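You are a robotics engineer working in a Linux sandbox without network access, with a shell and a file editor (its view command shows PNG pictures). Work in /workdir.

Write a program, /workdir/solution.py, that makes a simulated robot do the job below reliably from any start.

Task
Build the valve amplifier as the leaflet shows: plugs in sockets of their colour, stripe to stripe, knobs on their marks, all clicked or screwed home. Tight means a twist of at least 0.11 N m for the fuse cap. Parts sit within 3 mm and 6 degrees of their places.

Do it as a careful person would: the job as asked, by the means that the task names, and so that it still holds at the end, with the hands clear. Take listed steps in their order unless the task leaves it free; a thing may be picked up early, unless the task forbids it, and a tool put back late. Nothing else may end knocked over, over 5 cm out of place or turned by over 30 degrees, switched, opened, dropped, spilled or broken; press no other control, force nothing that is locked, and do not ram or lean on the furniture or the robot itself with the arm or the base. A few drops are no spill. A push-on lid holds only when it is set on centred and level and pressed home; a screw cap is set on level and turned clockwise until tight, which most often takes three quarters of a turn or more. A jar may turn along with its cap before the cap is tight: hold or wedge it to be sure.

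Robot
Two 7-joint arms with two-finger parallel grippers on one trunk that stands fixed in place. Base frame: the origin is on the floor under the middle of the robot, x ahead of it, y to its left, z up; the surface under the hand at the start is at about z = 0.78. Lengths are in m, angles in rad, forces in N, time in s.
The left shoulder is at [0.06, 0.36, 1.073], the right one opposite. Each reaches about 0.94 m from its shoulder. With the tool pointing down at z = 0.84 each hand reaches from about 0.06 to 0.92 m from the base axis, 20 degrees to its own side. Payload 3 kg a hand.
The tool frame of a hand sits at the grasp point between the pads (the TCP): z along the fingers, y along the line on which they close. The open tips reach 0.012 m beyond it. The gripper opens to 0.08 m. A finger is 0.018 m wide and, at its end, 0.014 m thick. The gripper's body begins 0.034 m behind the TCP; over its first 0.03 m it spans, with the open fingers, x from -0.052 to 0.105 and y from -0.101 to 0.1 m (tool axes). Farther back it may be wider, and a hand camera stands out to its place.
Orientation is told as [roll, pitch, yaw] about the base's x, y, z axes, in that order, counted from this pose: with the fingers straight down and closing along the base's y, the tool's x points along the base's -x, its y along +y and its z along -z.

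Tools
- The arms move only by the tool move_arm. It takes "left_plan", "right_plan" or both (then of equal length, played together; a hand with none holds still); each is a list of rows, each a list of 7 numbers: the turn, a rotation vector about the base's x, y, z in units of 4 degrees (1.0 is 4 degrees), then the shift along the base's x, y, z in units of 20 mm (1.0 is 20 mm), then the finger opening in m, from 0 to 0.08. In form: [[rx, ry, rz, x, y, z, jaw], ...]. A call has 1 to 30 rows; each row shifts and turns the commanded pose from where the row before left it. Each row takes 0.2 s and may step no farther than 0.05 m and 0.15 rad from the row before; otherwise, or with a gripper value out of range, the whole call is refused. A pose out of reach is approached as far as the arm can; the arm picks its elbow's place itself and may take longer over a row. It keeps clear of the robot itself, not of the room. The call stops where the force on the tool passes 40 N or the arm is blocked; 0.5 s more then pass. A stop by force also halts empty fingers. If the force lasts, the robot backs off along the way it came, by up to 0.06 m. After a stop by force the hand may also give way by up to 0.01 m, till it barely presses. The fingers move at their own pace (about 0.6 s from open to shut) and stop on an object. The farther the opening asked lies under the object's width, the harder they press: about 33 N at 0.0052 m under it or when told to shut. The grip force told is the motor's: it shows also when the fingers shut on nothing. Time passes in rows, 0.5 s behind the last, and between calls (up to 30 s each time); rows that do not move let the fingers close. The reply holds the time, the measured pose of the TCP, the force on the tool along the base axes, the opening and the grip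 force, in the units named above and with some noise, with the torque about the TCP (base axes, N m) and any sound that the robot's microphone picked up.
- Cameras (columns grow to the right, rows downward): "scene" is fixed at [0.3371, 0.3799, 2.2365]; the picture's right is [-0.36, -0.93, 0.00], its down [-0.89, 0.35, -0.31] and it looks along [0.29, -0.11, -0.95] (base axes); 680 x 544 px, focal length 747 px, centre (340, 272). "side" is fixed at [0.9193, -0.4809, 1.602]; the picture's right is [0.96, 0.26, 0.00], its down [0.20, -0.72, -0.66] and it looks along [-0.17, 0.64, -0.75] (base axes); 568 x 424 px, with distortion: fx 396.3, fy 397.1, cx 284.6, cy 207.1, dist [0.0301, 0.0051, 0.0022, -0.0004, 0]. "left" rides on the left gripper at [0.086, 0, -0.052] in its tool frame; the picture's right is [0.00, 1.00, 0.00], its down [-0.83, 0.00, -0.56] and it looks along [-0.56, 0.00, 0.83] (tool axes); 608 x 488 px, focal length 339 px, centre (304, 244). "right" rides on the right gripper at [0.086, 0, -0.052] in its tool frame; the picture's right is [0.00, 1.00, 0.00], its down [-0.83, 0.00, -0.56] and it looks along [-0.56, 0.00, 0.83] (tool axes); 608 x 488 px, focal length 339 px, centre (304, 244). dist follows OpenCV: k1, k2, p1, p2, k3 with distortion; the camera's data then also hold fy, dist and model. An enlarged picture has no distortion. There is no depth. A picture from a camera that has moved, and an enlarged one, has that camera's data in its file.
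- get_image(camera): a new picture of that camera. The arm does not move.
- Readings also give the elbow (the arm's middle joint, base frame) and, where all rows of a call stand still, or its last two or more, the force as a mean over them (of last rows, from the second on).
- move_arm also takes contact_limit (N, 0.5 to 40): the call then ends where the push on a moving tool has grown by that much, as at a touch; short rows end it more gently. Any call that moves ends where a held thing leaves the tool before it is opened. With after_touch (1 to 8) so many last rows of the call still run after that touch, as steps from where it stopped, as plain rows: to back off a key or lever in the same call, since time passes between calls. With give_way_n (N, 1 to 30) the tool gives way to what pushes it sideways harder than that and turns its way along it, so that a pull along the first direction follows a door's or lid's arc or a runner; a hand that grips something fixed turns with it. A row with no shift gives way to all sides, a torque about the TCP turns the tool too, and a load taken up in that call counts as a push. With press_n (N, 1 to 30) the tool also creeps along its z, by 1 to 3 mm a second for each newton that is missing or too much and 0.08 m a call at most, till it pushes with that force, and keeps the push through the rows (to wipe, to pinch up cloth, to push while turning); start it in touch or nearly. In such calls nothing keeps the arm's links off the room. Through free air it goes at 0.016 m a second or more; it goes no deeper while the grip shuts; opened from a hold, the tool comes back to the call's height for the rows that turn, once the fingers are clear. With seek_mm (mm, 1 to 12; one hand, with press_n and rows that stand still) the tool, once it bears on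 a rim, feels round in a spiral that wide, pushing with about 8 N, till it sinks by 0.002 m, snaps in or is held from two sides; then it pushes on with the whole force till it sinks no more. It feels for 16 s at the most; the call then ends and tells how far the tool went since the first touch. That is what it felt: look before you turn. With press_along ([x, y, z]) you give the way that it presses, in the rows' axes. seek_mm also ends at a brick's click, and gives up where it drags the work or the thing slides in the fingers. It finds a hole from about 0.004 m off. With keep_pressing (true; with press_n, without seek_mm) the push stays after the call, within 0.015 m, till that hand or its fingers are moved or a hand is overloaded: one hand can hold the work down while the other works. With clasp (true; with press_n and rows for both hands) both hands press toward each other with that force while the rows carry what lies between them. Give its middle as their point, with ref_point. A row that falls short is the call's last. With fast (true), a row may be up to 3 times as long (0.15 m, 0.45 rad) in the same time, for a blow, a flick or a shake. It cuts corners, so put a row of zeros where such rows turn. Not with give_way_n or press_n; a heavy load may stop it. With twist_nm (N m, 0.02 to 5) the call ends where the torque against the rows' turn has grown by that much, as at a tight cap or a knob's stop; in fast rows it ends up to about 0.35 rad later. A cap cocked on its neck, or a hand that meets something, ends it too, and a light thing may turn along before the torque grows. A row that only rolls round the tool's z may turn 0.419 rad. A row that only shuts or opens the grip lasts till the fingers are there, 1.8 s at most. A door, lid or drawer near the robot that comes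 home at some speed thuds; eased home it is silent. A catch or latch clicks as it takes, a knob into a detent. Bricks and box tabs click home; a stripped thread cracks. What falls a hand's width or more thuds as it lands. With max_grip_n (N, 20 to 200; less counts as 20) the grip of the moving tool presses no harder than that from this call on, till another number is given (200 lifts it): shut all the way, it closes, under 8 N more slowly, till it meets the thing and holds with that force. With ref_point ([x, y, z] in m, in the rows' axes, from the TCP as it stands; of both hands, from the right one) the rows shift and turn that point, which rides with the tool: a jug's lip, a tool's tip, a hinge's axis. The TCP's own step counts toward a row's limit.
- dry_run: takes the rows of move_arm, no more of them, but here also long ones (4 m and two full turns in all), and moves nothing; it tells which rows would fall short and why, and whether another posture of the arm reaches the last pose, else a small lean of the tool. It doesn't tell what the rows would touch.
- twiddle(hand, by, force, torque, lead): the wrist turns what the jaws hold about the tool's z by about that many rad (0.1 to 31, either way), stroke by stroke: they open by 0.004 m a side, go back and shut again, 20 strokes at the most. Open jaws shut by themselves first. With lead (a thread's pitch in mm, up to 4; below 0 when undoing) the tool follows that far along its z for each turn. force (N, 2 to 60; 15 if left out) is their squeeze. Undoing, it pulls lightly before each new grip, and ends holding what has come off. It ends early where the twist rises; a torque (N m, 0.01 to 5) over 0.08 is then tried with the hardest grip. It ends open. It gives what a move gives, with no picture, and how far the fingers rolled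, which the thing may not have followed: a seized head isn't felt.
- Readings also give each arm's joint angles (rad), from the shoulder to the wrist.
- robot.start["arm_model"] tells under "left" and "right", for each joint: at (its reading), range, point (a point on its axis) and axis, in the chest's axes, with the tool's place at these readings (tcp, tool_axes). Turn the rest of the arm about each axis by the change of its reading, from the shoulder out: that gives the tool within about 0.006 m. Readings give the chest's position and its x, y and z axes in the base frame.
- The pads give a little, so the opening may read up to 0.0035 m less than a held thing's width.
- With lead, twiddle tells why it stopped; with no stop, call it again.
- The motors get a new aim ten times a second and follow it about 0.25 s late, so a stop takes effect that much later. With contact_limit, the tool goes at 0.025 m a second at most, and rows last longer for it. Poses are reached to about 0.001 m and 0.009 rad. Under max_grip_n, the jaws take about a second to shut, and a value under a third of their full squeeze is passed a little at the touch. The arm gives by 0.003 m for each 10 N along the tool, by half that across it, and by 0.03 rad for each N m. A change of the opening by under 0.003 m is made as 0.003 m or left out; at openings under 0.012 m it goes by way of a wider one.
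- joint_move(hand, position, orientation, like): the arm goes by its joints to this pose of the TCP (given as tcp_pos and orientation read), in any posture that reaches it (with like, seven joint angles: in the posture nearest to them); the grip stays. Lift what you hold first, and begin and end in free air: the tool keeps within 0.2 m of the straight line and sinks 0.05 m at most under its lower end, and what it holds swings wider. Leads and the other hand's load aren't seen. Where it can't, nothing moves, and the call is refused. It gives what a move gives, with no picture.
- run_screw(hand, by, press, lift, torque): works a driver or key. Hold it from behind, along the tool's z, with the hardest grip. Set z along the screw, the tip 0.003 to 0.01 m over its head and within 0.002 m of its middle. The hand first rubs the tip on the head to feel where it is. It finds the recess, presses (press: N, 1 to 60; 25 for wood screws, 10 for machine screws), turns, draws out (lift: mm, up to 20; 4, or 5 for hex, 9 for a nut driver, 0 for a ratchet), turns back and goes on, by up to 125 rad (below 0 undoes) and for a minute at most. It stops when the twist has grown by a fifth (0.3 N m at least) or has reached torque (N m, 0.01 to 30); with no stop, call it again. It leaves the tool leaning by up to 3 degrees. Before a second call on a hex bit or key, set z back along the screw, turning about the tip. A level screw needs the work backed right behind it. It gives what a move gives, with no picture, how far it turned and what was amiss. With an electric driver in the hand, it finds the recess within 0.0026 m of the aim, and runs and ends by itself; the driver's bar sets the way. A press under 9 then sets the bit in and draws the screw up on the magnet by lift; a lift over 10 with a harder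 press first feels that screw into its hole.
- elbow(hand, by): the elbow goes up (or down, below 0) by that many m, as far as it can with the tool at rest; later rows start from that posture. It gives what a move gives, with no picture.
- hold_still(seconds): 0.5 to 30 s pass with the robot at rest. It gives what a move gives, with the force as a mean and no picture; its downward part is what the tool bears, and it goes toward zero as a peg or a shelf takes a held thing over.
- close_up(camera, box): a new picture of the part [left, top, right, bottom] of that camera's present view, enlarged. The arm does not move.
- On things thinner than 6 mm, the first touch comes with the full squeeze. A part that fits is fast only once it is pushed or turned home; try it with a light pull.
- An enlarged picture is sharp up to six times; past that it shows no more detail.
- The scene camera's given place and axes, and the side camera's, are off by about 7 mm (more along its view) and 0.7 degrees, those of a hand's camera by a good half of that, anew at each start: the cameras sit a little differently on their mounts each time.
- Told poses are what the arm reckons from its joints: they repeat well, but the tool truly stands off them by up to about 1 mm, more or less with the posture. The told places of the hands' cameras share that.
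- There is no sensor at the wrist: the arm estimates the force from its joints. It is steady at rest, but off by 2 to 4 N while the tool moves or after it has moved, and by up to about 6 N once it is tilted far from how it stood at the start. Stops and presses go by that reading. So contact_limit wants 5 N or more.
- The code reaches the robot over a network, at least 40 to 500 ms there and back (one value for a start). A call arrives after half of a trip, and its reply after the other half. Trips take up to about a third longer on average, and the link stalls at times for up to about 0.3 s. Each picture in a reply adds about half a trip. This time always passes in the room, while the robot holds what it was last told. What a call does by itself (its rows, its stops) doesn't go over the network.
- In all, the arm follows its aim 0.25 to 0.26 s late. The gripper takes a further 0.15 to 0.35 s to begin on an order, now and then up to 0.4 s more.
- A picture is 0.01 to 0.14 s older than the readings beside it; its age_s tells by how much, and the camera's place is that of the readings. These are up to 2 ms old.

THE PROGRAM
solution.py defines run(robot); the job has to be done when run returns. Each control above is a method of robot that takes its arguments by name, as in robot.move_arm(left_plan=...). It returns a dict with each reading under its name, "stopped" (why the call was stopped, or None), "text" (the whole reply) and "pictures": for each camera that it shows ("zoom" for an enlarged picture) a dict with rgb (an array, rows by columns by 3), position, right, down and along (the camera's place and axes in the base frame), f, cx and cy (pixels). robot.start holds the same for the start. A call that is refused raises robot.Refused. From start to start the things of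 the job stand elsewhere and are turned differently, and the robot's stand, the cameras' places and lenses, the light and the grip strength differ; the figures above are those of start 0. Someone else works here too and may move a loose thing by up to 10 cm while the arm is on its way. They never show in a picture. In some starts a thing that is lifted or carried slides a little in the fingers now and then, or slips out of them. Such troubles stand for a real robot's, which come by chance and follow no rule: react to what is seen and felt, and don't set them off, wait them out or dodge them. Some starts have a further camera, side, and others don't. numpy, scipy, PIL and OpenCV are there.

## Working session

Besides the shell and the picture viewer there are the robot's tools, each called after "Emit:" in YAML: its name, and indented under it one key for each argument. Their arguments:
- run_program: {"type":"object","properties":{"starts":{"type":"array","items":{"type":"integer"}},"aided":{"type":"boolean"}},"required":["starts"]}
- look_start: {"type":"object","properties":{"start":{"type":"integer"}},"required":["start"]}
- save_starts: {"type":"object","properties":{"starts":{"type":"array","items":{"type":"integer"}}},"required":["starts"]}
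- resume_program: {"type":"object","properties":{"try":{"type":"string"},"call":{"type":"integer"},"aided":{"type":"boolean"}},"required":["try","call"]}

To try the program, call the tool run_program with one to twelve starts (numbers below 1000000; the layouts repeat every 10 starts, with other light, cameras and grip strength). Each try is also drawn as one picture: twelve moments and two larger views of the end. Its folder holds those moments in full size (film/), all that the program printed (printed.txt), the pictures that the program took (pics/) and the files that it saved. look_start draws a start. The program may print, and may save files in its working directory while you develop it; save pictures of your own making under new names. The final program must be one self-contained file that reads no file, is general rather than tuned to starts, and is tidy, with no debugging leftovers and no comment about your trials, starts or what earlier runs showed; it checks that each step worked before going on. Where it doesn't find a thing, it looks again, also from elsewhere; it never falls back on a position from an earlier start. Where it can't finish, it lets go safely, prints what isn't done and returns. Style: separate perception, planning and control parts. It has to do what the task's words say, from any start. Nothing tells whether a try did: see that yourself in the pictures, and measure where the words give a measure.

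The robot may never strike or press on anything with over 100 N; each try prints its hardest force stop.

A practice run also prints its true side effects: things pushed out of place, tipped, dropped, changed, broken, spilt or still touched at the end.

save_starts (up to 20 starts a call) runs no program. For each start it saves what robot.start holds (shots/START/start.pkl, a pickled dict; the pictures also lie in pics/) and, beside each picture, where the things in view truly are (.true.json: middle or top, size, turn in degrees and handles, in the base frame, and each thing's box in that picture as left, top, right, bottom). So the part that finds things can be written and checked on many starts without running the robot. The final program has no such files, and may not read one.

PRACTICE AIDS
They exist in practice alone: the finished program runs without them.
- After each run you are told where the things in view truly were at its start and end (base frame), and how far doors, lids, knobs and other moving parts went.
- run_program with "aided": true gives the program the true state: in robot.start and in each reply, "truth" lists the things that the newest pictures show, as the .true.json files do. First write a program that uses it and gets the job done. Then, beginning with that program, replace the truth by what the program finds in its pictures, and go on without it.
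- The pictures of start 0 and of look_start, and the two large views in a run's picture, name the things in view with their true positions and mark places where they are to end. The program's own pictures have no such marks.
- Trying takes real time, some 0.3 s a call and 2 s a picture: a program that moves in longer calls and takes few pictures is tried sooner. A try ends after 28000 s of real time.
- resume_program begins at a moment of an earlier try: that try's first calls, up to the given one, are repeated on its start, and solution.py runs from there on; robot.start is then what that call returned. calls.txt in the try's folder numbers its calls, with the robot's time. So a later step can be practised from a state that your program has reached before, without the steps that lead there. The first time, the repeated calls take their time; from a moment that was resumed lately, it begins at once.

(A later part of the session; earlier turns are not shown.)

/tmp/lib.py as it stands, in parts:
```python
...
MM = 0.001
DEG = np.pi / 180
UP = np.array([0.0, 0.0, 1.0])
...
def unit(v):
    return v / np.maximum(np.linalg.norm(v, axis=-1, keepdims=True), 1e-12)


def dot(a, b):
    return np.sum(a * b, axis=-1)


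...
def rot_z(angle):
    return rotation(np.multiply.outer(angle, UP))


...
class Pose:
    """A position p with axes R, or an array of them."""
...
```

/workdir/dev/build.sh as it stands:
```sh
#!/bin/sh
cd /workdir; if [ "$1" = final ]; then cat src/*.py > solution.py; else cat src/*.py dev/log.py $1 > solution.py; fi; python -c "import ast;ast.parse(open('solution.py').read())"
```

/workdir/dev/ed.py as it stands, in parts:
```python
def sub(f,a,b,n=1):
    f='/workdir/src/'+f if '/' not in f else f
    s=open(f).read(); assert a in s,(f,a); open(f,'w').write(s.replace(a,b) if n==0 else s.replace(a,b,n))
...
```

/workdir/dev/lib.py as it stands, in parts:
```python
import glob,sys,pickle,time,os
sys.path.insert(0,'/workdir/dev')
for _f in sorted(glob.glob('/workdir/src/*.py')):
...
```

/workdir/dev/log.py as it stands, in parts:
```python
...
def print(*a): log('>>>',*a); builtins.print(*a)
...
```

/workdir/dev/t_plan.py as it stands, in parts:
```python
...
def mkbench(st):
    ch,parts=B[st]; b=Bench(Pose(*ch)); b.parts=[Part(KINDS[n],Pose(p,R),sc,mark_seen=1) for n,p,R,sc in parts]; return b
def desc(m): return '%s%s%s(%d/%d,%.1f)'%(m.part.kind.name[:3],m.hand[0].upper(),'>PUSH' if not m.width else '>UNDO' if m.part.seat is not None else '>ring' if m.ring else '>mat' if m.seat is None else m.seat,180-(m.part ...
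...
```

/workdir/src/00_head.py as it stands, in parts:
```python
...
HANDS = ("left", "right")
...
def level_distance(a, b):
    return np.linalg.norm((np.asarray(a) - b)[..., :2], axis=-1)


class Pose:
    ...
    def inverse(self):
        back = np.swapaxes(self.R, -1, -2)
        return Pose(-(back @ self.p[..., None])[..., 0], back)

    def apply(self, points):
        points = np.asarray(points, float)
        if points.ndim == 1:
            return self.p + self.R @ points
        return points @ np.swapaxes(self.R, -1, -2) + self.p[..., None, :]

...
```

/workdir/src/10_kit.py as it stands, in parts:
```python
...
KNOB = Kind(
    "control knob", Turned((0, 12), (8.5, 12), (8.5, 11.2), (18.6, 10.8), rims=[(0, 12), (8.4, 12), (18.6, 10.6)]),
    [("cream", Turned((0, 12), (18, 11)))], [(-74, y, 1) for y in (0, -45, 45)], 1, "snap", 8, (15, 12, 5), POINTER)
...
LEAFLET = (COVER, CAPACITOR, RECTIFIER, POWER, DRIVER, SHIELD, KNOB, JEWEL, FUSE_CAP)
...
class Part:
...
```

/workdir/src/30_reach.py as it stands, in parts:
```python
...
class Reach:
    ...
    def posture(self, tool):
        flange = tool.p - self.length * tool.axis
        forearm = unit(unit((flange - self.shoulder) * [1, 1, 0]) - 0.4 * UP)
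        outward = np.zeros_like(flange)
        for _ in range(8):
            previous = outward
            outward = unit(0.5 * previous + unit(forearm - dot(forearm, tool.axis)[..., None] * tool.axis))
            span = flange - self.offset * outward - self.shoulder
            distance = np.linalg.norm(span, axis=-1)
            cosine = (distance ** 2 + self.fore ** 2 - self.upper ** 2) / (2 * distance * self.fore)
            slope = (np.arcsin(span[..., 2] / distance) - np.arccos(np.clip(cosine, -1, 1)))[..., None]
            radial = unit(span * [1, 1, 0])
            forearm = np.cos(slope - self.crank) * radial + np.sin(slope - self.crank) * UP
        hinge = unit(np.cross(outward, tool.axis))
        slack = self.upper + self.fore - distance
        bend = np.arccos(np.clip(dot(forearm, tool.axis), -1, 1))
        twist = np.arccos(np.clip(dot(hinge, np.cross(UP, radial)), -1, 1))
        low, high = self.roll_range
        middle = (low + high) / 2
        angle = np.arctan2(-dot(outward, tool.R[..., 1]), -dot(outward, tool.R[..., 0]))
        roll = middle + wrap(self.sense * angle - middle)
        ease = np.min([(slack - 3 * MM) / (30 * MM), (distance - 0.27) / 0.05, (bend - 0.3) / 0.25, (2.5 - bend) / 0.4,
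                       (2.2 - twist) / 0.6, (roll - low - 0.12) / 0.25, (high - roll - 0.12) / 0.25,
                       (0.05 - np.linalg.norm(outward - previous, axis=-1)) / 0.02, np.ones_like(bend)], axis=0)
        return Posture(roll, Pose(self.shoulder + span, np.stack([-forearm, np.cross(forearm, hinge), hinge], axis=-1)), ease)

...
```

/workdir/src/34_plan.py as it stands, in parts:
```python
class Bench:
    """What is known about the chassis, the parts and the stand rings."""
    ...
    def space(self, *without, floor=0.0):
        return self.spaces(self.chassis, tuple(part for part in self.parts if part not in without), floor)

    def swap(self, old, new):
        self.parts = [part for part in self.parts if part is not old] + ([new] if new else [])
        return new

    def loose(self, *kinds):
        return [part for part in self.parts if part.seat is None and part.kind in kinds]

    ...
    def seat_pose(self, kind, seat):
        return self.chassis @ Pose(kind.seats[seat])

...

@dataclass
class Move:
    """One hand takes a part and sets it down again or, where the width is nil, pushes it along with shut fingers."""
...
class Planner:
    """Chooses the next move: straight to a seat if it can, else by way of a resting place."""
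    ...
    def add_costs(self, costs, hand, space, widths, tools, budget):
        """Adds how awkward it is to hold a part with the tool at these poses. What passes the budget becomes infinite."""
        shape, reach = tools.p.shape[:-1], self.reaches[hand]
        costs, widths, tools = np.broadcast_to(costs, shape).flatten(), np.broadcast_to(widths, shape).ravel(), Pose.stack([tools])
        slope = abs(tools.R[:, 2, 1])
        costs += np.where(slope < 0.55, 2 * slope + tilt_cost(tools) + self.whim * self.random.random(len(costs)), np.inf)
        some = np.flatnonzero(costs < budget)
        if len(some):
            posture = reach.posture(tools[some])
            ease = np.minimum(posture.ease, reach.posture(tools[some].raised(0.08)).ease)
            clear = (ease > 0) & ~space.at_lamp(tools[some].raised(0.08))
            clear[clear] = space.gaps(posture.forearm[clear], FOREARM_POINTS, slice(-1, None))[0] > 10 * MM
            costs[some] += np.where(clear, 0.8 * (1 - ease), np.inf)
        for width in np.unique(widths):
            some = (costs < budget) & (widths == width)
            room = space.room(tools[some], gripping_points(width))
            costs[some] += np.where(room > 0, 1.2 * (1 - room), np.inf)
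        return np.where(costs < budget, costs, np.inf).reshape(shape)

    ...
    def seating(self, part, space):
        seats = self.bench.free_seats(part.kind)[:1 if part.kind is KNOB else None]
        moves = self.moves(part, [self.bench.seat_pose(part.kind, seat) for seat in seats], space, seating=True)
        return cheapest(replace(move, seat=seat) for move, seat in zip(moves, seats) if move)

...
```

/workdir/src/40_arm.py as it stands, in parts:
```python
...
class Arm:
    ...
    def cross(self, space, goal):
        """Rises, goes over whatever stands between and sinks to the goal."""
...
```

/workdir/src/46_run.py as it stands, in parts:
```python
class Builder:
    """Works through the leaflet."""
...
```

```bash
cd /workdir && head -12 runs/026_start3/printed.txt; dev/build.sh
```

```text
0.66 0.24 55 0.24 go None True [ 0.35  0.23 -0.19  2.13 -2.54  0.19 -0.46] 2.8s [-0.1  0.5 -0.8] [ 1.6 -1.3  0.4]
      low None [ 0.33  0.28 -0.15  2.13 -2.61  0.24 -0.38] [ 0.6  0.  -0.1] [ 0.16 -0.12  0.03] [ 0.6 -1.3  1.5]
      back None True [-0.44  0.12  0.68  2.14 -0.09  0.91 -2.86]
0.66 0.29 55 0.29 go None True [-1.13  0.51  1.22  2.24 -2.38  0.43 -1.1 ] 4.6s [ 0.  -0.4  0.3] [-1.  -0.2 -0.2]
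      low None [-1.08  0.59  1.16  2.25 -2.46  0.5  -1.08] [ 0.5  0.2 -0.5] [ 0.23  0.11 -0.16] [ 1.1 -0.7  0.5]
      back None True [-1.25  0.54  1.49  2.14 -0.63  1.06 -2.57]
0.66 0.34 55 0.34 go None True [-1.37  0.78  1.36  2.28 -2.39  0.52 -1.37] 4.8s [-0.5 -0.6  0. ] [ 0.9 -2.   0.4]
      low None [-1.32  0.83  1.3   2.28 -2.48  0.56 -1.33] [ 0.1  0.3 -0.5] [-0.16 -0.    0.03] [ 0.  -1.   1.3]
      back None True [-1.37  0.67  1.55  2.14 -0.76  1.12 -2.58]
0.66 0.39 55 0.39 go None True [-1.48  0.88  1.37  2.27 -2.39  0.48 -1.52] 4.8s [ 0.1 -0.7  0.8] [ 1.5 -2.4  0. ]
      low None [-1.44  0.94  1.31  2.26 -2.48  0.51 -1.49] [ 0.3  0.3 -0.5] [ 0.07  0.11 -0.11] [ 2.  -1.6  1.5]
      back None True [-1.46  0.69  1.55  2.13 -0.77  1.14 -2.66]
```

```bash
cd /workdir/dev && cp -r ../src /tmp/src_bak1 && python - <<'E'
from ed import *
f='30_reach.py'
sub(f,'''        flange = tool.p - self.length * tool.axis
        forearm = unit(unit((flange - self.shoulder) * [1, 1, 0]) - 0.4 * UP)
        outward = np.zeros_like(flange)
        for _ in range(8):
            previous = outward
            outward = unit(0.5 * previous + unit(forearm - dot(forearm, tool.axis)[..., None] * tool.axis))
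''','''        """A tool that points along the forearm is reached only with strain: the elbow has to give way."""
        flange = tool.p - self.length * tool.axis
        radial = unit((flange - self.shoulder) * [1, 1, 0])
        untwisted = np.cross(tool.axis, np.cross(UP, radial))
        in_plane = np.linalg.norm(untwisted, axis=-1) > 0.98
        forearm, outward = unit(radial - 0.4 * UP), np.zeros_like(flange)
        for _ in range(8):
            previous, across = outward, forearm - dot(forearm, tool.axis)[..., None] * tool.axis
            strain = np.maximum(0.3 - dot(across, untwisted), 0) * in_plane
            outward = unit(0.5 * previous + unit(across + strain[..., None] * untwisted))
''')
sub(f,'''        ease = np.min([(slack - 3 * MM) / (30 * MM), (distance - 0.27) / 0.05, (bend - 0.3) / 0.25, (2.5 - bend) / 0.4,
''','''        ease = np.min([(slack - 3 * MM) / (30 * MM), (distance - 0.27) / 0.05, (2.5 - bend) / 0.4,
                       np.where(strain > 0, STRAINED * (1 - strain), (bend - 0.3) / 0.25),
''')
sub(f,'''@dataclass
class Posture:''','''STRAINED = 0.03             # a posture of less ease than this is a last resort


@dataclass
class Posture:''')
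sub('34_plan.py','np.where(clear, 0.8 * (1 - ease), np.inf)','np.where(clear, 0.8 * (1 - ease) + 4 * (ease < STRAINED), np.inf)')
E
cat ed.py mkres.sh lib.py | head -60
cat > /tmp/q.py <<'E'
import sys; sys.path.insert(0,'/workdir/dev')
from t_rand import *
for x in (.684,.734,.784,.834):
  for y in (-.36,-.31,-.26,-.21,.19,.24,.29,.34,.39):
    ch=Pose([x,y,.834]); b=Bench(ch); P=Planner(b,reaches); bad=[]; t=time.time()
    for kind in LEAFLET[:6]:
        for seat in range(len(kind.seats)): b.swap(None,Part(kind,b.seat_pose(kind,seat),seat=seat))
    kind=KNOB
    for yaw in (0,90,180,270):
        q=Part(kind,Pose([x-.1,y-.25 if y>.1 else y+.25,.788],rot_z(yaw*DEG)),.6,mark_seen=1)
        m=P.seating(q,b.space()); bad.append(m and desc(m))
    print(x,y,bad,'%.0f'%(time.time()-t),flush=True)
E
ulimit -v 1700000; OMP_NUM_THREADS=1 timeout 550 python /tmp/q.py
```

```text
def sub(f,a,b,n=1):
    f='/workdir/src/'+f if '/' not in f else f
    s=open(f).read(); assert a in s,(f,a); open(f,'w').write(s.replace(a,b) if n==0 else s.replace(a,b,n))
def between(f,a,b,new):
    f='/workdir/src/'+f if '/' not in f else f
    s=open(f).read(); i=s.index(a); j=s.index(b,i) if b else len(s); open(f,'w').write(s[:i]+new+s[j:])
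#!/bin/sh
cd /workdir; (cat dev/res.py; echo "$1") > /tmp/res.py; dev/build.sh /tmp/res.py
import glob,sys,pickle,time,os
sys.path.insert(0,'/workdir/dev')
for _f in sorted(glob.glob('/workdir/src/*.py')):
    exec(compile(open(_f).read(),_f,'exec'))
from mont import mont
np.set_printoptions(precision=4,suppress=True,linewidth=200)
def mkview(d):
    if 'png' in d: d=dict(d,rgb=cv2.imdecode(d['png'],1))
    v=View(d,d.get("white",np.ones(3)),tool=d.get('tool') and Pose(*d['tool']),opening=d.get('opening')); return v
def dataset(k):
    d=pickle.load(open(glob.glob(f'/workdir/runs/00[89]_start{k}/data.pkl')[0],'rb'))
    return [mkview(v) for v in d['survey']],Pose(*d['chassis'][0]),d['truth']
STARTS=[0,1,2,3,4,5,6,7,8,9,10,14,17]
KINDS={k.name:k for k in LEAFLET}
def tri(obs):
    A=np.zeros((3,3));b=np.zeros(3)
    for v,uv in obs:
        r=unit(v.rays(uv));M=np.eye(3)-np.outer(r,r);A+=M;b+=M@v.camera.p
    return np.linalg.solve(A,b)
def gam(rgb,g=0.5): return (255*(rgb/255.)**g).astype(np.uint8)[...,::-1].copy()
def draw(v,items,g=.6,crop=None,size=300):
    im=gam(v.rgb,g); off=np.zeros(2); k=1
    if crop is not None:
        c=v.project(crop[0]); r=crop[1]/v.pixel_size(crop[0]); k=size/2/r; off=c-r
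        im=cv2.warpAffine(im,np.array([[k,0,-k*off[0]],[0,k,-k*off[1]]]),(size,size),flags=cv2.INTER_CUBIC)
    for kind,pose,*col in items:
        p,_=kind.shape.outline(pose.inverse().apply(v.camera.p),2*MM)
        p=pose.apply(p); sh=v.shows(p)
        for q in ((v.project(p)-off)*k)[sh]: cv2.circle(im,(int(q[0]*16),int(q[1]*16)),14,col[0] if col else (255,0,255),-1,cv2.LINE_AA,4)
    return im
def label(im,t): cv2.putText(im,t,(3,14),0,.45,(0,0,0),3); cv2.putText(im,t,(3,14),0,.45,(0,255,255),1); return im
def stream(f):
    for g in sorted(glob.glob(f.replace('rec.pkl','rec*.pkl'))):
        with open(g,'rb') as h:
            while True:
                try: yield pickle.load(h)
                except (EOFError,pickle.UnpicklingError): break
def mkpart(t): return t and Part((KINDS|{RING.name:RING})[t[0]],Pose(t[1],t[2]),*t[3:])
def terr(q,truth):
    T=[t for t in truth or [] if t['name']==q.kind.name and np.linalg.norm(q.middle-t['centre'])<.025]
    if not T: return ''
    t=min(T,key=lambda t:np.linalg.norm(q.middle-t['centre']))
    return 'ERR %s lean %.0f/%d%s'%(((q.middle-t['centre'])/MM).round(1),q.pose.lean/DEG,t['tilt'],' yaw %.1f'%(wrap(q.kind.symmetry*(q.pose.yaw-(t['yaw']+90)*DEG))/q.kind.symmetry/DEG) if q.kind.symmetry and q.standing else '')
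def rspace(r,q):
    return Space(Pose(*r['chassis']),[p for p in map(mkpart,r['bench']) if not(p.kind is q.kind and np.linalg.norm(p.middle-q.middle)<.012)])
0.684 -0.36 [None, None, None, 'conR0(45/45,6.9)'] 2
0.684 -0.31 ['conL0(50/50,2.9)', None, None, 'conL0(50/50,2.6)'] 1
0.684 -0.26 ['conL0(45/45,2.5)', None, None, 'conL0(50/50,2.0)'] 1
0.684 -0.21 ['conL0(45/45,2.6)', None, None, 'conL0(50/50,2.0)'] 1
0.684 0.19 ['conR0(45/45,2.7)', 'conR0(50/50,2.0)', None, None] 1
0.684 0.24 ['conR0(45/45,2.6)', 'conR0(50/50,2.0)', None, None] 1
0.684 0.29 ['conR0(50/50,2.6)', 'conR0(50/50,2.2)', None, None] 1
0.684 0.34 [None, 'conL0(45/45,6.9)', None, None] 2
0.684 0.39 [None, 'conL0(45/45,6.9)', None, None] 1
0.734 -0.36 [None, None, None, 'conR0(50/50,6.8)'] 1
0.734 -0.31 ['conR0(45/45,7.6)', None, None, 'conR0(50/50,6.8)'] 2
0.734 -0.26 ['conL0(50/50,2.8)', None, None, 'conL0(50/50,2.3)'] 1
0.734 -0.21 ['conL0(50/50,2.7)', None, None, 'conL0(50/50,2.0)'] 1
0.734 0.19 ['conR0(50/50,2.8)', 'conR0(50/50,2.0)', None, None] 1
0.734 0.24 ['conR0(50/50,2.6)', 'conR0(50/50,2.0)', None, None] 2
0.734 0.29 ['conR0(50/50,3.2)', 'conR0(50/50,2.9)', None, None] 2
0.734 0.34 [None, 'conL0(50/50,6.8)', None, None] 1
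0.734 0.39 [None, 'conL0(50/50,6.8)', None, None] 1
0.784 -0.36 [None, None, None, 'conR0(50/50,6.8)'] 1
0.784 -0.31 ['conR0(50/50,7.5)', None, None, 'conR0(45/45,7.2)'] 1
0.784 -0.26 ['conR0(50/50,7.4)', None, None, 'conR0(40/40,8.1)'] 1
0.784 -0.21 ['conL0(50/50,2.8)', None, None, 'conL0(50/50,2.2)'] 1
0.784 0.19 ['conR0(50/50,2.7)', 'conR0(50/50,2.0)', None, None] 1
0.784 0.24 ['conR0(50/50,3.2)', 'conR0(50/50,2.7)', None, None] 1
0.784 0.29 ['conL0(50/50,7.4)', 'conL0(45/45,7.5)', None, None] 1
0.784 0.34 [None, 'conL0(45/45,6.9)', None, None] 1
0.784 0.39 [None, 'conL0(50/50,6.8)', None, None] 1
0.834 -0.36 [None, None, None, 'conR0(45/45,7.5)'] 1
0.834 -0.31 ['conR0(55/55,7.8)', None, None, None] 1
0.834 -0.26 ['conR0(50/50,7.5)', None, None, None] 1
0.834 -0.21 ['conR0(45/45,7.5)', None, None, 'conL0(60/60,4.3)'] 1
0.834 0.19 ['conR0(55/55,3.6)', 'conR0(50/50,2.7)', None, None] 1
0.834 0.24 ['conL0(50/50,7.4)', None, None, None] 1
0.834 0.29 ['conL0(50/50,7.6)', None, None, None] 1
0.834 0.34 [None, 'conL0(40/40,7.9)', None, None] 1
0.834 0.39 [None, 'conL0(45/45,7.1)', None, None] 1
```

```bash
cd /workdir/dev && ulimit -v 1700000; export OMP_NUM_THREADS=1; (timeout 560 python t_plan.py > /tmp/r0.txt 2>&1 &  V=1 timeout 560 python t_rand.py '[4,9]' > /tmp/r1.txt 2>&1; wait); cut -c1-900 /tmp/r0.txt; cut -c1-1500 /tmp/r1.txt
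```

```text
0 51s traR1(30/30,1.5) traL0(20/20,3.3) traR>mat(40/40,3.6) traL2(10/10,0.8) capL>ring(28/60,2.0) capL1(0/0,0.0) capL>ring(41/50,2.9) capL0(10/10,0.2) recL>ring(23/70,3.4) recL0(0/0,0.0) powL>ring(40/50,1.6) powL0(0/0,0.0) powL>ring(29/60,2.0) powL2(0/0,0.0) powL>ring(22/70,3.3) powL1(0/0,0.0) powL>ring(24/70,4.8) powL3(0/0,0.0) driL>ring(53/40,3.3) driL1(0/0,0.0) driL>ring(21/70,3.9) driL0(0/0,0.0) valR0(2/0,0.6) valL1(1/0,0.6) conR0(45/45,2.8) conR1(10/10,0.9) conR>mat(0/0,1.7) conL2(10/10,1.0) pilR0(9/10,0.9) fusR>mat(6/5,1.2) fusL0(0/0,0.4) stroke 18
1 53s traL2(10/10,0.8) traR1(20/20,1.0) traR>mat(20/20,3.3) traL0(5/5,0.7) capL>ring(41/50,1.9) capL1(0/0,0.0) capL>mat(30/30,7.5) capL>ring(20/70,3.2) capL0(10/10,0.2) recL0(0/0,0.0) powL>ring(32/60,2.7) powL1(0/0,0.0) powL>ring(23/70,3.0) powL2(0/0,0.0) powL>ring(22/70,3.2) powL3(0/0,0.0) powL>ring(30/70,5.4) powL0(0/0,0.0) driL>ring(33/60,1.9) driL0(0/0,0.0) driL>ring(42/50,2.7) driL1(0/0,0.0) valR0(0/0,0.6) valL1(0/0,0.6) conR>mat(5/5,2.8) conR0(50/50,2.0) conR1(10/10,0.8) conR>mat(20/20,1.8) conR2(10/10,0.9) pilR0(4/5,0.9) fusR>mat(3/0,1.3) fusL0(0/0,0.3) stroke 18
2 39s traL2(0/0,0.6) traR1(35/35,3.2) traL0(20/20,4.1) capL1(1/0,0.0) capL>ring(32/60,3.9) capL0(10/10,0.2) recL0(1/0,0.0) powL>ring(41/50,1.6) powL1(0/0,0.0) powL>ring(17/70,2.3) powL2(0/0,0.0) powL>ring(47/40,2.5) powL3(0/0,0.0) powL>ring(40/50,3.2) powL0(0/0,0.0) driL>ring(33/50,1.9) driL0(0/0,0.0) driL>ring(32/60,3.2) driL1(0/0,0.0) valR0(1/0,0.6) valR1(25/25,1.2) conR0(49/50,2.7) conR1(11/10,1.1) conL2(9/10,1.1) pilL0(4/5,0.9) fusL0(2/0,0.6) stroke 18
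3 48s traL2(5/5,0.9) traR1(20/20,1.2) traR0(20/20,2.8) capL1(11/10,0.4) capL>mat(0/0,2.8) capL>ring(40/50,2.4) capL0(20/20,0.8) recL0(0/0,0.0) powL>ring(35/60,1.7) powL2(0/0,0.0) powL>ring(29/60,2.0) powL3(0/0,0.0) powL>ring(39/50,2.4) powL1(10/10,0.2) powL>mat(1/0,2.5) powL>ring(40/50,2.3) powL0(20/20,0.5) driL>ring(49/40,3.2) driL1(0/0,0.0) driL>ring(34/60,3.8) driL0(0/0,0.0) valR0(0/0,0.6) valR1(21/20,1.1) conL0(49/50,3.1) conR1(10/10,0.8) conR>mat(2/0,1.6) conR2(10/10,0.9) pilL0(4/5,0.8) fusR>mat(7/5,1.9) fusL0(0/0,0.3) stroke 18
4 44s traR1(8/5,0.8) traR0(25/25,1.8) traL>mat(25/25,5.7) traL2(10/10,0.8) capR>ring(49/40,3.8) capL1(10/10,0.3) capL>ring(41/60,5.3) capR0(20/20,0.9) recL>ring(14/70,3.0) recL0(10/10,0.2) powL>ring(51/50,1.9) powL2(0/0,0.0) powL>ring(40/50,2.1) powL3(0/0,0.0) powL>ring(39/50,2.8) powL1(10/10,0.4) powL>ring(24/70,4.4) powL0(20/20,0.9) driL>ring(42/50,1.8) driL1(0/0,0.0) driL>ring(21/70,4.0) driL0(0/0,0.0) valR0(0/0,0.6) valR1(5/5,0.7) conL0(49/50,2.8) conR>mat(2/0,1.4) conR1(10/10,0.8) conR>mat(2/0,1.4) conR2(10/10,0.8) pilL0(10/10,1.1) fusR0(2/0,0.6) stroke 18
5 47s traR1(10/10,0.8) traR0(20/20,1.4) traL>mat(26/26,8.2) traL2(5/5,0.7) capL>ring(20/70,3.1) capL1(10/10,0.3) capL>ring(40/50,4.3) capR0(10/10,0.2) recL0(10/10,0.2) powL>ring(33/60,2.4) powL2(0/0,0.0) powL>ring(22/70,3.2) powL3(0/0,0.0) powL>ring(31/60,4.8) powL1(10/10,0.4) powL>ring(29/70,5.9) powL0(20/20,0.9) driL>ring(46/50,1.8) driL1(0/0,0.0) driR>mat(7/10,2.7) driR>ring(50/40,2.0) driL0(0/0,0.0) valR0(1/0,0.6) valR1(11/10,0.8) conR>mat(8/5,3.6) conL0(50/50,2.5) conR1(9/10,0.8) conR2(8/10,0.8) pilR0(4/5,0.9) fusR0(2/0,1.1) stroke 18
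6 39s traL2(0/0,0.6) traL0(10/10,0.8) traR1(15/15,0.9) capL>ring(40/50,3.7) capL1(10/10,0.2) capR>ring(45/50,4.6) capL0(20/20,0.7) recL>mat(32/22,8.4) recL>ring(22/70,3.6) recL0(0/0,0.0) powL>mat(1/0,2.0) powL>ring(20/70,1.8) powL1(0/0,0.0) powL>ring(21/70,2.3) powL2(0/0,0.0) powL>mat(9/14,2.4) powL>ring(40/50,1.7) powL3(0/0,0.0) powL>ring(26/70,4.0) powL0(10/10,0.2) driL>ring(42/50,2.0) driL1(0/0,0.0) driL>ring(24/70,3.7) driL0(0/0,0.0) valR0(0/0,0.6) valR1(16/15,0.9) conL0(50/50,2.9) conR1(10/10,0.8) conL2(10/10,0.9) pilR0(5/5,1.0) fusR>mat(4/5,1.6) fusL0(0/0,0.7) stroke 18
7 62s traR1(15/15,1.6) traR>mat(30/30,6.3) traL2(35/35,2.7) traL>mat(26/26,11.7) traR>mat(0/0,3.0) traL0(30/30,1.6) capL>ring(20/70,3.1) capL1(20/20,0.5) capL>mat(31/30,5.7) capR>ring(30/60,3.9) capL0(30/30,1.3) recL0(9/10,0.2) powL>ring(35/60,1.7) powL3(0/0,0.0) powL>ring(42/60,2.5) powL2(0/0,0.2) powL>ring(30/60,3.1) powL1(20/20,0.4) powL>ring(23/70,6.7) powL0(30/30,1.0) driR>ring(22/70,2.8) driL1(0/0,0.0) driL>ring(23/70,4.0) driL0(10/10,0.2) valR0(5/5,0.7) valR1(15/15,1.0) conR>mat(1/0,3.8) conR0(50/50,2.5) conR1(30/30,1.1) conR>mat(4/5,1.4) conR2(10/10,0.8) pilR0(5/5,0.9) fusR>mat(1/0,1.7) fusL0(0/0,0.3) stroke 18
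8 34s traL2(0/0,0.6) traR1(25/25,1.9) traR>mat(20/20,3.0) traL0(5/5,0.7) capL>ring(30/60,1.8) capL1(0/0,0.0) capL>ring(24/70,4.1) capL0(10/10,0.2) recL>mat(6/0,2.8) recL>ring(30/60,1.7) recL0(0/0,0.0) powL>ring(22/60,1.6) powL1(0/0,0.0) powL>ring(50/40,2.1) powL2(0/0,0.0) powL>ring(29/60,2.2) powL3(0/0,0.0) powL>ring(32/70,3.5) powL0(0/0,0.1) driL>ring(34/60,3.3) driL0(0/0,0.0) driL>ring(28/70,5.4) driL1(0/0,0.0) valR0(1/0,0.6) valL1(15/15,1.1) conR0(49/50,2.5) conR1(10/10,0.9) conL2(10/10,0.8) pilR0(6/5,0.9) fusR>mat(2/0,1.3) fusL0(0/0,0.3) stroke 18
9 50s traL0(10/10,0.8) traR>mat(25/25,1.7) traL2(0/0,0.6) traL1(25/25,3.1) capL0(1/0,0.0) driL>ring(28/70,5.0) capL>mat(20/0,6.2) capL>ring(40/50,1.7) capL1(0/0,0.0) recL>ring(14/70,2.6) recL0(0/0,0.0) powL>ring(45/50,1.8) powL0(0/0,0.0) powL>ring(45/50,1.7) powL2(0/0,0.0) powL>ring(31/60,1.8) powL1(0/0,0.0) powL>ring(20/70,2.5) powL3(0/0,0.0) driL1(0/0,0.0) driL>ring(40/50,2.1) driL0(0/0,0.0) valL0(0/0,0.6) valR>mat(45/45,2.3) valL1(5/5,0.7) conR0(50/50,3.3) conL>mat(1/0,1.8) conL1(10/10,1.2) conL>mat(2/0,1.7) conL2(10/10,1.1) pilL0(4/5,0.8) fusL0(1/0,0.6) stroke 18
traL0(20/20,1.7) 7 traL>mat(36/36,8.5) 11 traL2(10/10,0.8) 14 traL>UNDO(10/10,1.3) 27 traL>mat(30/30,6.2) 29 traL0(10/10,0.8) 29 traL1(15/15,0.9) 29 capL1(11/10,0.2) 29 driL>mat(20/20,1.6) 35 recL0(1/0,0.0) 93 powL>ring(40/50,1.7) 96 powL0(0/0,0.0) 96 powL>ring(20/70,3.3) 99 powL2(0/0,0.0) 99 powL>ring(28/70,5.1) 100 powL1(0/0,0.0) 100 powL>ring(40/50,2.0) 101 powL3(0/0,0.0) 101 driL>ring(30/60,2.2) 103 driL1(0/0,0.0) 103 driL>ring(41/50,2.3) 104 driL0(0/0,0.0) 104 valL0(0/0,0.8) 108 valR>mat(25/25,2.2) 113 valL1(0/0,0.6) 113 conR>mat(15/15,7.9) 122 conL0(50/50,7.1) 131 conL1(10/10,1.2) 136 conL2(10/10,0.9) 136 pilL0(5/5,0.8) 136 fusR>mat(0/0,1.1) 137 fusL0(0/0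,0.3) 137 4 BAD [0.784 0.29 ] 34 137s traL>UNDO(10/10,1.3) FAIL capacitor can[array([0.908, 0.693, 0.804])] MB 402
traL1(20/20,1.7) 6 capL1(9/10,0.2) 52 capL>mat(30/30,5.7) 55 capL>ring(20/70,2.1) 55 capL0(10/10,0.2) 55 recL0(10/10,0.2) 55 powL>ring(31/60,3.3) 59 powL0(0/0,0.0) 59 powL>ring(31/60,4.3) 61 powL2(0/0,0.0) 61 powL>ring(36/60,5.3) 62 powL1(0/0,0.0) 62 driL>ring(20/70,2.8) 86 driL0(0/0,0.0) 86 driL>mat(20/0,4.5) 89 driL>ring(30/60,1.8) 90 driL1(0/0,0.0) 90 valR0(35/35,2.3) 95 conR>mat(0/0,7.9) 121 conL0(50/50,7.3) 132 conL1(10/10,0.9) 135 conL>mat(5/5,1.6) 137 conL2(10/10,0.9) 137 pilL0(5/5,0.8) 138 fusL0(0/0,0.1) 138 9 BAD [0.784 0.34 ] 29 138s FAIL transformer cover[array([0.967, 0.522, 0.814]), array([0.959, 0.44 , 0.814])] FAIL power valve[array([0.895, 0.832, 0.796])] FAIL valve shield[array([0.917, 0.029, 0.816])] MB 515
```

```bash
cd /workdir/dev && cat > /tmp/q.py <<'E'
import sys; sys.path.insert(0,'/workdir/dev')
from t_rand import *
sh=np.array([reaches[h].shoulder for h in HANDS])
for st in range(10):
    b=mkbench(st); M=np.array([q.middle for q in b.loose(*LEAFLET)]); N=[q.kind.name[:3] for q in b.loose(*LEAFLET)]
    d=level_distance(M[:,None],sh).min(axis=1); o=np.argsort(-d)[:3]
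    L=b.chassis.inverse().apply(M)
    best=min((level_distance((M+[0,dy,0])[:,None],sh).min(axis=1).max().round(3),round(dy,2)) for dy in np.arange(-.3,.31,.05))
    print(st,b.chassis.p[:2].round(3),[(N[k],*L[k,:2].round(2).tolist(),float(d[k].round(3))) for k in o],'ylim',L[:,1].min().round(2),L[:,1].max().round(2),'mean',L[:,1].mean().round(2),'xlim',L[:,0].min().round(3),L[:,0].max().round(3),'best',*best)
E
ulimit -v 1700000; OMP_NUM_THREADS=1 timeout 550 python /tmp/q.py
```

```text
0 [0.734 0.19 ] [('tra', 0.19, -0.29, 0.904), ('tra', 0.16, 0.01, 0.849), ('fus', 0.09, -0.39, 0.784)] ylim -0.44 0.4 mean 0.0 xlim -0.195 0.189 best 0.872 -0.3
1 [0.733 0.14 ] [('pow', 0.11, 0.5, 0.832), ('tra', 0.1, -0.25, 0.812), ('tra', 0.12, 0.24, 0.797)] ylim -0.44 0.55 mean 0.0 xlim -0.203 0.123 best 0.803 -0.1
2 [0.734 0.14 ] [('tra', 0.19, -0.29, 0.886), ('tra', 0.16, 0.1, 0.843), ('pow', 0.06, 0.43, 0.763)] ylim -0.44 0.48 mean 0.04 xlim -0.199 0.188 best 0.869 -0.1
3 [0.734 0.04 ] [('val', 0.16, -0.33, 0.84), ('tra', 0.15, -0.4, 0.827), ('tra', 0.13, -0.23, 0.825)] ylim -0.41 0.54 mean 0.04 xlim -0.198 0.163 best 0.837 -0.1
4 [ 0.734 -0.01 ] [('tra', 0.17, 0.17, 0.865), ('tra', 0.18, -0.31, 0.851), ('rec', 0.05, 0.25, 0.737)] ylim -0.46 0.52 mean 0.04 xlim -0.197 0.176 best 0.855 0.05
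5 [ 0.734 -0.01 ] [('tra', 0.17, 0.1, 0.882), ('tra', 0.17, -0.26, 0.845), ('pow', 0.14, 0.31, 0.815)] ylim -0.43 0.45 mean 0.0 xlim -0.192 0.166 best 0.861 0.1
6 [0.735 0.091] [('tra', 0.07, -0.25, 0.774), ('tra', 0.1, 0.26, 0.773), ('pow', 0.09, 0.38, 0.77)] ylim -0.43 0.54 mean 0.0 xlim -0.21 0.099 best 0.774 -0.0
7 [0.784 0.04 ] [('tra', 0.17, 0.17, 0.903), ('tra', 0.14, -0.26, 0.879), ('con', 0.11, -0.43, 0.833)] ylim -0.43 0.53 mean 0.0 xlim -0.195 0.167 best 0.896 0.05
8 [0.734 0.14 ] [('tra', 0.16, -0.4, 0.841), ('tra', 0.1, -0.25, 0.812), ('cap', 0.1, 0.36, 0.788)] ylim -0.42 0.53 mean 0.02 xlim -0.199 0.161 best 0.835 -0.1
9 [0.734 0.289] [('tra', 0.16, -0.19, 0.878), ('cap', 0.15, 0.34, 0.867), ('dri', 0.11, 0.4, 0.847)] ylim -0.49 0.48 mean 0.03 xlim -0.193 0.163 best 0.851 -0.3
```

```bash
cd /workdir && cat dev/res.py; ls runs | tr '\n' ' '; for r in runs/*_start39 runs/*_start29; do echo $r; grep -E "== step|calib" $r/log.txt | cut -c1-140; done; df -h /workdir | tail -1; du -sh runs
```

```text
_cal=Lookout.calibrate
def _cal2(s,h):
    s.bench.parts=[Part(k,s.bench.seat_pose(k,i),1,MEASURED,i,1) for k,ii in PRE for i in ii]; _cal(s,h)
    s.bench.parts=[Part(k,s.bench.seat_pose(k,i),1,MEASURED,i,1) for k,ii in PRE for i in ii]
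Lookout.calibrate=_cal2
Builder.undone=property(lambda s:[k for k in TODO if s.bench.free_seats(k)])
Builder.TRIES=4
Lookout.find_chassis=lambda s:Pose([CH[0],CH[1],.834])
_r2=_run
def _run(robot):
    robot.start=dict(robot.start,pictures={h:robot.get_image(camera=h)['pictures'][h] for h in HANDS}); _r2(robot)
002_start0 003_start0 004_start0 005_start0 006_start2 007_start2 008_start0 009_start1 009_start10 009_start14 009_start17 009_start2 009_start3 009_start4 009_start5 009_start6 009_start7 009_start8 009_start9 010_start9 011_start9 012_start9 013_start9 014_start0 014_start1 014_start6 015_start0 016_start0 017_start0 018_start0 018_start1 018_start6 018_start9 019_start20 019_start21 019_start22 019_start23 019_start24 019_start25 019_start26 019_start27 019_start28 019_start29 020_start22 020_start23 020_start24 020_start25 020_start27 020_start28 021_start2 021_start3 021_start7 022_start30 022_start31 022_start34 022_start36 022_start39 023_start36 024_start36 025_start41 025_start42 025_start43 025_start45 025_start48 026_start3 runs/022_start39
  57    31 c18 calib left [-1.8 -1.7 -3.4 -0.6  5.2  5.7] [0.7339 0.2906 0.8339] 0.0006 [0.99 1.03 0.98]
 112    63 c37 calib right [-0.4 -0.9 -1.  -1.5  2.7  4.2] [0.7339 0.2906 0.8339] 0.0006 [0.97 1.03 1.  ]
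 733   363 c178 == step transformer cover [] MB 581
3208  1476 c709 == step capacitor can [1] MB 641
3332  1522 c735 == step rectifier valve [] MB 641
4322  1875 c919 == step power valve [] MB 641
6115  2726 c1319 == step driver valve [1] MB 641
6690  3071 c1467 == step valve shield [] MB 641
8403  3810 c1712 == step control knob [] MB 641
8519  3847 c1733 == step pilot jewel [] MB 641
9637  4153 c1815 == step fuse cap [] MB 641
runs/019_start29
  31    26 c17 calib left [-0.2 -5.2  0.2 10.3 -5.9 -2.6] [0.7341 0.2905 0.8343] 0.0001 [1.09 1.03 0.88]
  60    51 c34 calib right [ 3.  -2.  -3.8 -7.7 -3.1 -3.1] [0.7341 0.2905 0.8343] 0.0001 [1.1  1.03 0.88]
1899   575 c246 == step transformer cover []
    Builder.do_step=lambda s,k:(_ds(s,k),log('== step',k.name,s.bench.free_seats(k)))
/dev/vda        252G  2.6G   79G   4% /
1.1G	runs
```

```bash
cd /workdir && dev/build.sh final && python - <<'E'
import ast,re,collections
s=open('solution.py').read(); t=ast.parse(s)
names=set()
for n in ast.walk(t):
    if isinstance(n,(ast.FunctionDef,ast.ClassDef)): names.add(n.name)
    if isinstance(n,ast.Name) and isinstance(n.ctx,ast.Store): names.add(n.id)
    if isinstance(n,ast.Attribute) and isinstance(n.ctx,ast.Store): names.add(n.attr)
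    if isinstance(n,ast.alias): names.add(n.asname or n.name)
    if isinstance(n,ast.arg): names.add(n.arg)
loads=collections.Counter([n.id for n in ast.walk(t) if isinstance(n,ast.Name) and isinstance(n.ctx,ast.Load)]+[n.attr for n in ast.walk(t) if isinstance(n,ast.Attribute) and isinstance(n.ctx,ast.Load)])
print([n for n in names if not loads[n]])
# unused args / locals per function
for f in ast.walk(t):
    if isinstance(f,ast.FunctionDef):
        L={n.id for n in ast.walk(f) if isinstance(n,ast.Name) and isinstance(n.ctx,ast.Load)}
        S={n.id for n in ast.walk(f) if isinstance(n,ast.Name) and isinstance(n.ctx,ast.Store)}|{a.arg for a in f.args.args}
        if S-L-{'_','self'}: print(f.name,S-L-{'_','self'})
ls=[len(l) for l in s.splitlines()]
print(len(ls),[ (k,sum(l>k for l in ls)) for k in (100,110,120,125,130,135,140)])
E
which black ruff pyflakes flake8; python -c "import black" 2>&1 | tail -1
```

```text
['__init__', '__getitem__', '__len__', '__matmul__', '_', '__post_init__']
2532 [(100, 285), (110, 150), (120, 55), (125, 25), (130, 6), (135, 4), (140, 1)]
ModuleNotFoundError: No module named 'black'which: no black in (/usr/local/sbin:/usr/local/bin:/usr/sbin:/usr/bin:/sbin:/bin)
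which: no ruff in (/usr/local/sbin:/usr/local/bin:/usr/sbin:/usr/bin:/sbin:/bin)
which: no pyflakes in (/usr/local/sbin:/usr/local/bin:/usr/sbin:/usr/bin:/sbin:/bin)
which: no flake8 in (/usr/local/sbin:/usr/local/bin:/usr/sbin:/usr/bin:/sbin:/bin)
```

```bash
cd /workdir && cat > /tmp/tw.py <<'E'

_ac=Planner.add_costs
def _ac2(s,costs,hand,space,widths,tools,budget):
    r=_ac(s,costs,hand,space,widths,tools,budget)
    if hand=='right' and s.bench.chassis.p[1]>.25:
        r=np.where(level_distance(tools.p,s.bench.seat_pose(KNOB,0).p)<.012,np.inf,r)
    return r
Planner.add_costs=_ac2
Builder.TRIES=12
E
dev/build.sh /tmp/tw.py
```

```text
(no output)
```

Emit:
run_program:
  starts: [40,44,46,47,49]
  aided: true

```text
start 40: the program ran to its end; ended at 2542 s after 1047 calls; force stops 1, the hardest at 40 N; side effects: none; picture: runs/027_start40/film.png
truly, at the start (base frame, m): transformer cover middle [0.924, -0.095, 0.814], turned 167.0 degrees; transformer cover middle [0.764, -0.13, 0.814], turned -18.0 degrees; transformer cover middle [0.893, 0.197, 0.814], turned -174.0 degrees; valve shield middle [0.768, -0.056, 0.816], turned 98.0 degrees; valve shield middle [0.579, 0.119, 0.816], turned -125.0 degrees; power valve middle [0.562, 0.277, 0.803], turned 46.0 degrees; power valve middle [0.561, 0.332, 0.803], turned -156.0 degrees; power valve middle [0.65, 0.591, 0.803], turned -21.0 degrees; power valve middle [0.808, 0.582, 0.803], turned 170.0 degrees; rectifier valve middle [0.788, 0.465, 0.809], turned 169.0 degrees; driver valve middle [0.716, 0.567, 0.803], turned 174.0 degrees; driver valve middle [0.555, 0.591, 0.803], turned 108.0 degrees; capacitor can middle [0.655, 0.402, 0.804], turned -139.0 degrees;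 capacitor can middle [0.537, 0.44, 0.803], turned 73.0 degrees; control knob middle [0.658, -0.016, 0.797], turned 75.0 degrees; control knob middle [0.657, -0.112, 0.797], turned -130.0 degrees
truly, at the end (base frame, m): transformer cover middle [0.807, 0.323, 0.86], turned 90.0 degrees; transformer cover middle [0.807, 0.059, 0.86], turned -90.0 degrees; transformer cover middle [0.807, 0.191, 0.86], turned 90.0 degrees; valve shield middle [0.667, 0.092, 0.862], turned -33.0 degrees; valve shield middle [0.667, 0.288, 0.862], turned 73.0 degrees; power valve middle [0.735, 0.325, 0.887], turned -88.0 degrees; power valve middle [0.735, 0.055, 0.887], turned -89.0 degrees; power valve middle [0.735, 0.118, 0.887], turned -89.0 degrees; power valve middle [0.735, 0.262, 0.888], turned -89.0 degrees; rectifier valve middle [0.735, 0.19, 0.887], turned -91.0 degrees; driver valve middle [0.667, 0.288, 0.871], turned -91.0 degrees; driver valve middle [0.667, 0.092, 0.871], turned -90.0 degrees; capacitor can middle [0.806, 0.126, 0.876], turned -91.0 degrees; capacitor can middle [0.806, 0.254, 0.876], turned -90.0 degrees; control knob middle [0.66, 0.235, 0.844], turned -92.0 degrees; control knob middle [0.66, 0.145, 0.844], turned -89.0 degrees
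Setback: a valve shield is not where it was.
The amplifier is built.

start 44: the program ran to its end; ended at 1862 s after 906 calls; force stops 1, the hardest at 40 N; side effects: none; picture: runs/027_start44/film.png
truly, at the start (base frame, m): transformer cover middle [0.91, -0.317, 0.814], turned -16.0 degrees; transformer cover middle [0.742, -0.469, 0.813], turned -172.0 degrees; transformer cover middle [0.902, 0.161, 0.814], turned 17.0 degrees; valve shield middle [0.782, -0.292, 0.816], turned -103.0 degrees; valve shield middle [0.551, -0.416, 0.816], turned 171.0 degrees; power valve middle [0.7, 0.441, 0.803], turned 151.0 degrees; power valve middle [0.536, 0.105, 0.803], turned 174.0 degrees; power valve middle [0.569, 0.164, 0.803], turned -153.0 degrees; power valve middle [0.662, 0.341, 0.803], turned -101.0 degrees; rectifier valve middle [0.787, 0.242, 0.807], turned 14.0 degrees; driver valve middle [0.558, 0.513, 0.795], turned -87.0 degrees; driver valve middle [0.787, 0.402, 0.803], turned 8.0 degrees; capacitor can middle [0.666, 0.268, 0.803], turned 101.0 degrees; capacitor can middle [0.644, 0.458, 0.801], turned 144.0 degrees; control knob middle [0.786, -0.238, 0.797], turned 72.0 degrees; control knob middle [0.644, -0.269, 0.797], turned 136.0 degrees
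truly, at the end (base frame, m): transformer cover middle [0.807, -0.01, 0.86], turned 90.0 degrees; transformer cover middle [0.807, -0.142, 0.86], turned -90.0 degrees; transformer cover middle [0.807, 0.121, 0.86], turned -90.0 degrees; valve shield middle [0.666, -0.107, 0.862], turned 98.0 degrees; valve shield middle [0.666, 0.088, 0.862], turned -10.0 degrees; power valve middle [0.735, 0.062, 0.887], turned -90.0 degrees; power valve middle [0.735, -0.082, 0.887], turned -90.0 degrees; power valve middle [0.735, 0.125, 0.887], turned -90.0 degrees; power valve middle [0.735, -0.145, 0.887], turned -90.0 degrees; rectifier valve middle [0.735, -0.01, 0.888], turned -91.0 degrees; driver valve middle [0.667, 0.088, 0.871], turned -91.0 degrees; driver valve middle [0.667, -0.108, 0.871], turned -90.0 degrees; capacitor can middle [0.806, 0.054, 0.876], turned -89.0 degrees; capacitor can middle [0.806, -0.074, 0.876], turned -88.0 degrees; control knob middle [0.66, -0.055, 0.844], turned -90.0 degrees; control knob middle [0.66, -0.01, 0.844], turned -90.0 degrees
The amplifier is built.

start 46: the program ran to its end; ended at 2084 s after 1078 calls; force stops 0; side effects: none; picture: runs/027_start46/film.png
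truly, at the start (base frame, m): transformer cover middle [0.807, -0.159, 0.814], turned -24.0 degrees; transformer cover middle [0.592, -0.229, 0.814], turned -8.0 degrees; transformer cover middle [0.833, 0.352, 0.814], turned 122.0 degrees; valve shield middle [0.728, -0.191, 0.816], turned 96.0 degrees; valve shield middle [0.819, -0.27, 0.816], turned 151.0 degrees; power valve middle [0.525, 0.635, 0.795], turned -62.0 degrees; power valve middle [0.58, 0.081, 0.803], turned -23.0 degrees; power valve middle [0.795, 0.525, 0.803], turned -62.0 degrees; power valve middle [0.822, 0.467, 0.803], turned 106.0 degrees; rectifier valve middle [0.682, 0.295, 0.807], turned 87.0 degrees; driver valve middle [0.545, 0.383, 0.803], turned 137.0 degrees; driver valve middle [0.684, 0.51, 0.803], turned 49.0 degrees; capacitor can middle [0.635, 0.392, 0.804], turned 174.0 degrees; capacitor can middle [0.551, 0.315, 0.803], turned -103.0 degrees; control knob middle [0.657, -0.15, 0.797], turned -60.0 degrees; control knob middle [0.657, -0.212, 0.797], turned -130.0 degrees
truly, at the end (base frame, m): transformer cover middle [0.806, -0.042, 0.86], turned -90.0 degrees; transformer cover middle [0.807, 0.09, 0.86], turned 90.0 degrees; transformer cover middle [0.806, 0.221, 0.86], turned -90.0 degrees; valve shield middle [0.667, -0.008, 0.862], turned 116.0 degrees; valve shield middle [0.665, 0.187, 0.862], turned -179.0 degrees; power valve middle [0.734, 0.225, 0.887], turned -91.0 degrees; power valve middle [0.735, 0.162, 0.887], turned -91.0 degrees; power valve middle [0.735, -0.045, 0.887], turned -89.0 degrees; power valve middle [0.734, 0.018, 0.887], turned -91.0 degrees; rectifier valve middle [0.734, 0.09, 0.887], turned -90.0 degrees; driver valve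 middle [0.667, 0.188, 0.871], turned -90.0 degrees; driver valve middle [0.667, -0.008, 0.871], turned -91.0 degrees; capacitor can middle [0.806, 0.154, 0.876], turned -91.0 degrees; capacitor can middle [0.806, 0.026, 0.876], turned -89.0 degrees; control knob middle [0.66, 0.135, 0.844], turned -92.0 degrees; control knob middle [0.66, 0.045, 0.844], turned -90.0 degrees
The amplifier is built.

start 47: the program ran to its end; ended at 1999 s after 971 calls; force stops 0; side effects: vamp capacitor1 on the floor; picture: runs/027_start47/film.png
truly, at the start (base frame, m): transformer cover middle [0.928, -0.22, 0.814], turned -171.0 degrees; transformer cover middle [0.8, -0.27, 0.814], turned -85.0 degrees; transformer cover middle [0.951, 0.213, 0.814], turned -14.0 degrees; valve shield middle [0.82, -0.196, 0.816], turned 59.0 degrees; valve shield middle [0.599, -0.356, 0.816], turned -91.0 degrees; power valve middle [0.8, 0.391, 0.803], turned -114.0 degrees; power valve middle [0.641, 0.002, 0.803], turned -22.0 degrees; power valve middle [0.637, 0.485, 0.803], turned 176.0 degrees; power valve middle [0.645, 0.401, 0.814], turned 60.0 degrees; rectifier valve middle [0.802, 0.285, 0.842], turned -72.0 degrees; driver valve middle [0.758, 0.573, 0.795], turned 47.0 degrees; driver valve middle [0.631, 0.214, 0.803], turned -97.0 degrees; capacitor can middle [0.769, 0.301, 0.803], turned 0.0 degrees; capacitor can middle [0.589, 0.376, 0.803], turned -15.0 degrees; control knob middle [0.715, -0.176, 0.797], turned -171.0 degrees; control knob middle [0.707, -0.262, 0.797], turned -130.0 degrees
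truly, at the end (base frame, m): transformer cover middle [0.857, 0.171, 0.86], turned 90.0 degrees; transformer cover middle [0.857, -0.092, 0.86], turned -90.0 degrees; transformer cover middle [0.856, 0.039, 0.86], turned 90.0 degrees; valve shield middle [0.82, -0.196, 0.816], turned 59.0 degrees; valve shield middle [0.599, -0.356, 0.816], turned -91.0 degrees; power valve middle [0.8, 0.391, 0.803], turned -114.0 degrees; power valve middle [0.641, 0.002, 0.803], turned -22.0 degrees; power valve middle [0.637, 0.485, 0.803], turned 176.0 degrees; power valve middle [0.64, 0.396, 0.803], turned 65.0 degrees; rectifier valve middle [0.802, 0.285, 0.842], turned -72.0 degrees; driver valve middle [0.758, 0.573, 0.795], turned 47.0 degrees; driver valve middle [0.631, 0.214, 0.803], turned -97.0 degrees; capacitor can middle [0.856, 0.104, 0.876], turned -89.0 degrees; capacitor can middle [0.575, 0.448, 0.016], turned -75.0 degrees; control knob middle [0.715, -0.176, 0.797], turned -171.0 degrees; control knob middle [0.707, -0.262, 0.797], turned -130.0 degrees
Setback: the transformer cover has moved.
Setback: the left arm was stopped on its way.
Setback: the left arm was stopped on its way.
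Setback: the left arm was stopped on its way.
Setback: no way was found to take a capacitor can.
Setback: no way was found to take a capacitor can.
Setback: a capacitor can has not been found.
Setback: a capacitor can has not been found.
Setback: no way was found to take a capacitor can.
Setback: no way was found to take a capacitor can.
Setback: no way was found to take a capacitor can.
Setback: no way was found to take a capacitor can.
Setback: no way was found to take a capacitor can.
Not done: capacitor can, rectifier valve, power valve, driver valve, valve shield, control knob, pilot jewel, fuse cap.

start 49: the program ran to its end; ended at 1967 s after 969 calls; force stops 0; side effects: none; picture: runs/027_start49/film.png
truly, at the start (base frame, m): transformer cover middle [0.897, 0.094, 0.814], turned -16.0 degrees; transformer cover middle [0.85, -0.084, 0.814], turned -126.0 degrees; transformer cover middle [0.847, 0.525, 0.814], turned 39.0 degrees; valve shield middle [0.753, 0.044, 0.816], turned 94.0 degrees; valve shield middle [0.758, -0.205, 0.799], turned 6.0 degrees; power valve middle [0.556, 0.756, 0.8], turned -110.0 degrees; power valve middle [0.686, 0.771, 0.795], turned -87.0 degrees; power valve middle [0.611, 0.771, 0.799], turned 33.0 degrees; power valve middle [0.54, 0.508, 0.803], turned 29.0 degrees; rectifier valve middle [0.723, 0.57, 0.807], turned 99.0 degrees; driver valve middle [0.574, 0.342, 0.803], turned -57.0 degrees; driver valve middle [0.842, 0.689, 0.803], turned 4.0 degrees; capacitor can middle [0.675, 0.532, 0.831], turned -68.0 degrees; capacitor can middle [0.882, 0.634, 0.804], turned 19.0 degrees; control knob middle [0.702, 0.064, 0.797], turned 78.0 degrees; control knob middle [0.657, -0.012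, 0.797], turned -130.0 degrees
truly, at the end (base frame, m): transformer cover middle [0.806, 0.157, 0.86], turned -90.0 degrees; transformer cover middle [0.807, 0.423, 0.86], turned 90.0 degrees; transformer cover middle [0.807, 0.291, 0.86], turned -90.0 degrees; valve shield middle [0.667, 0.192, 0.862], turned 15.0 degrees; valve shield middle [0.667, 0.388, 0.862], turned 170.0 degrees; power valve middle [0.735, 0.218, 0.887], turned -89.0 degrees; power valve middle [0.735, 0.425, 0.887], turned -90.0 degrees; power valve middle [0.735, 0.362, 0.887], turned -89.0 degrees; power valve middle [0.735, 0.155, 0.887], turned -90.0 degrees; rectifier valve middle [0.735, 0.29, 0.888], turned -89.0 degrees; driver valve middle [0.667, 0.388, 0.872], turned -91.0 degrees; driver valve middle [0.667, 0.192, 0.871], turned -89.0 degrees; capacitor can middle [0.806, 0.226, 0.876], turned -88.0 degrees; capacitor can middle [0.806, 0.354, 0.876], turned -88.0 degrees; control knob middle [0.66, 0.335, 0.844], turned -91.0 degrees; control knob middle [0.66, 0.245, 0.844], turned -90.0 degrees
The amplifier is built.
```

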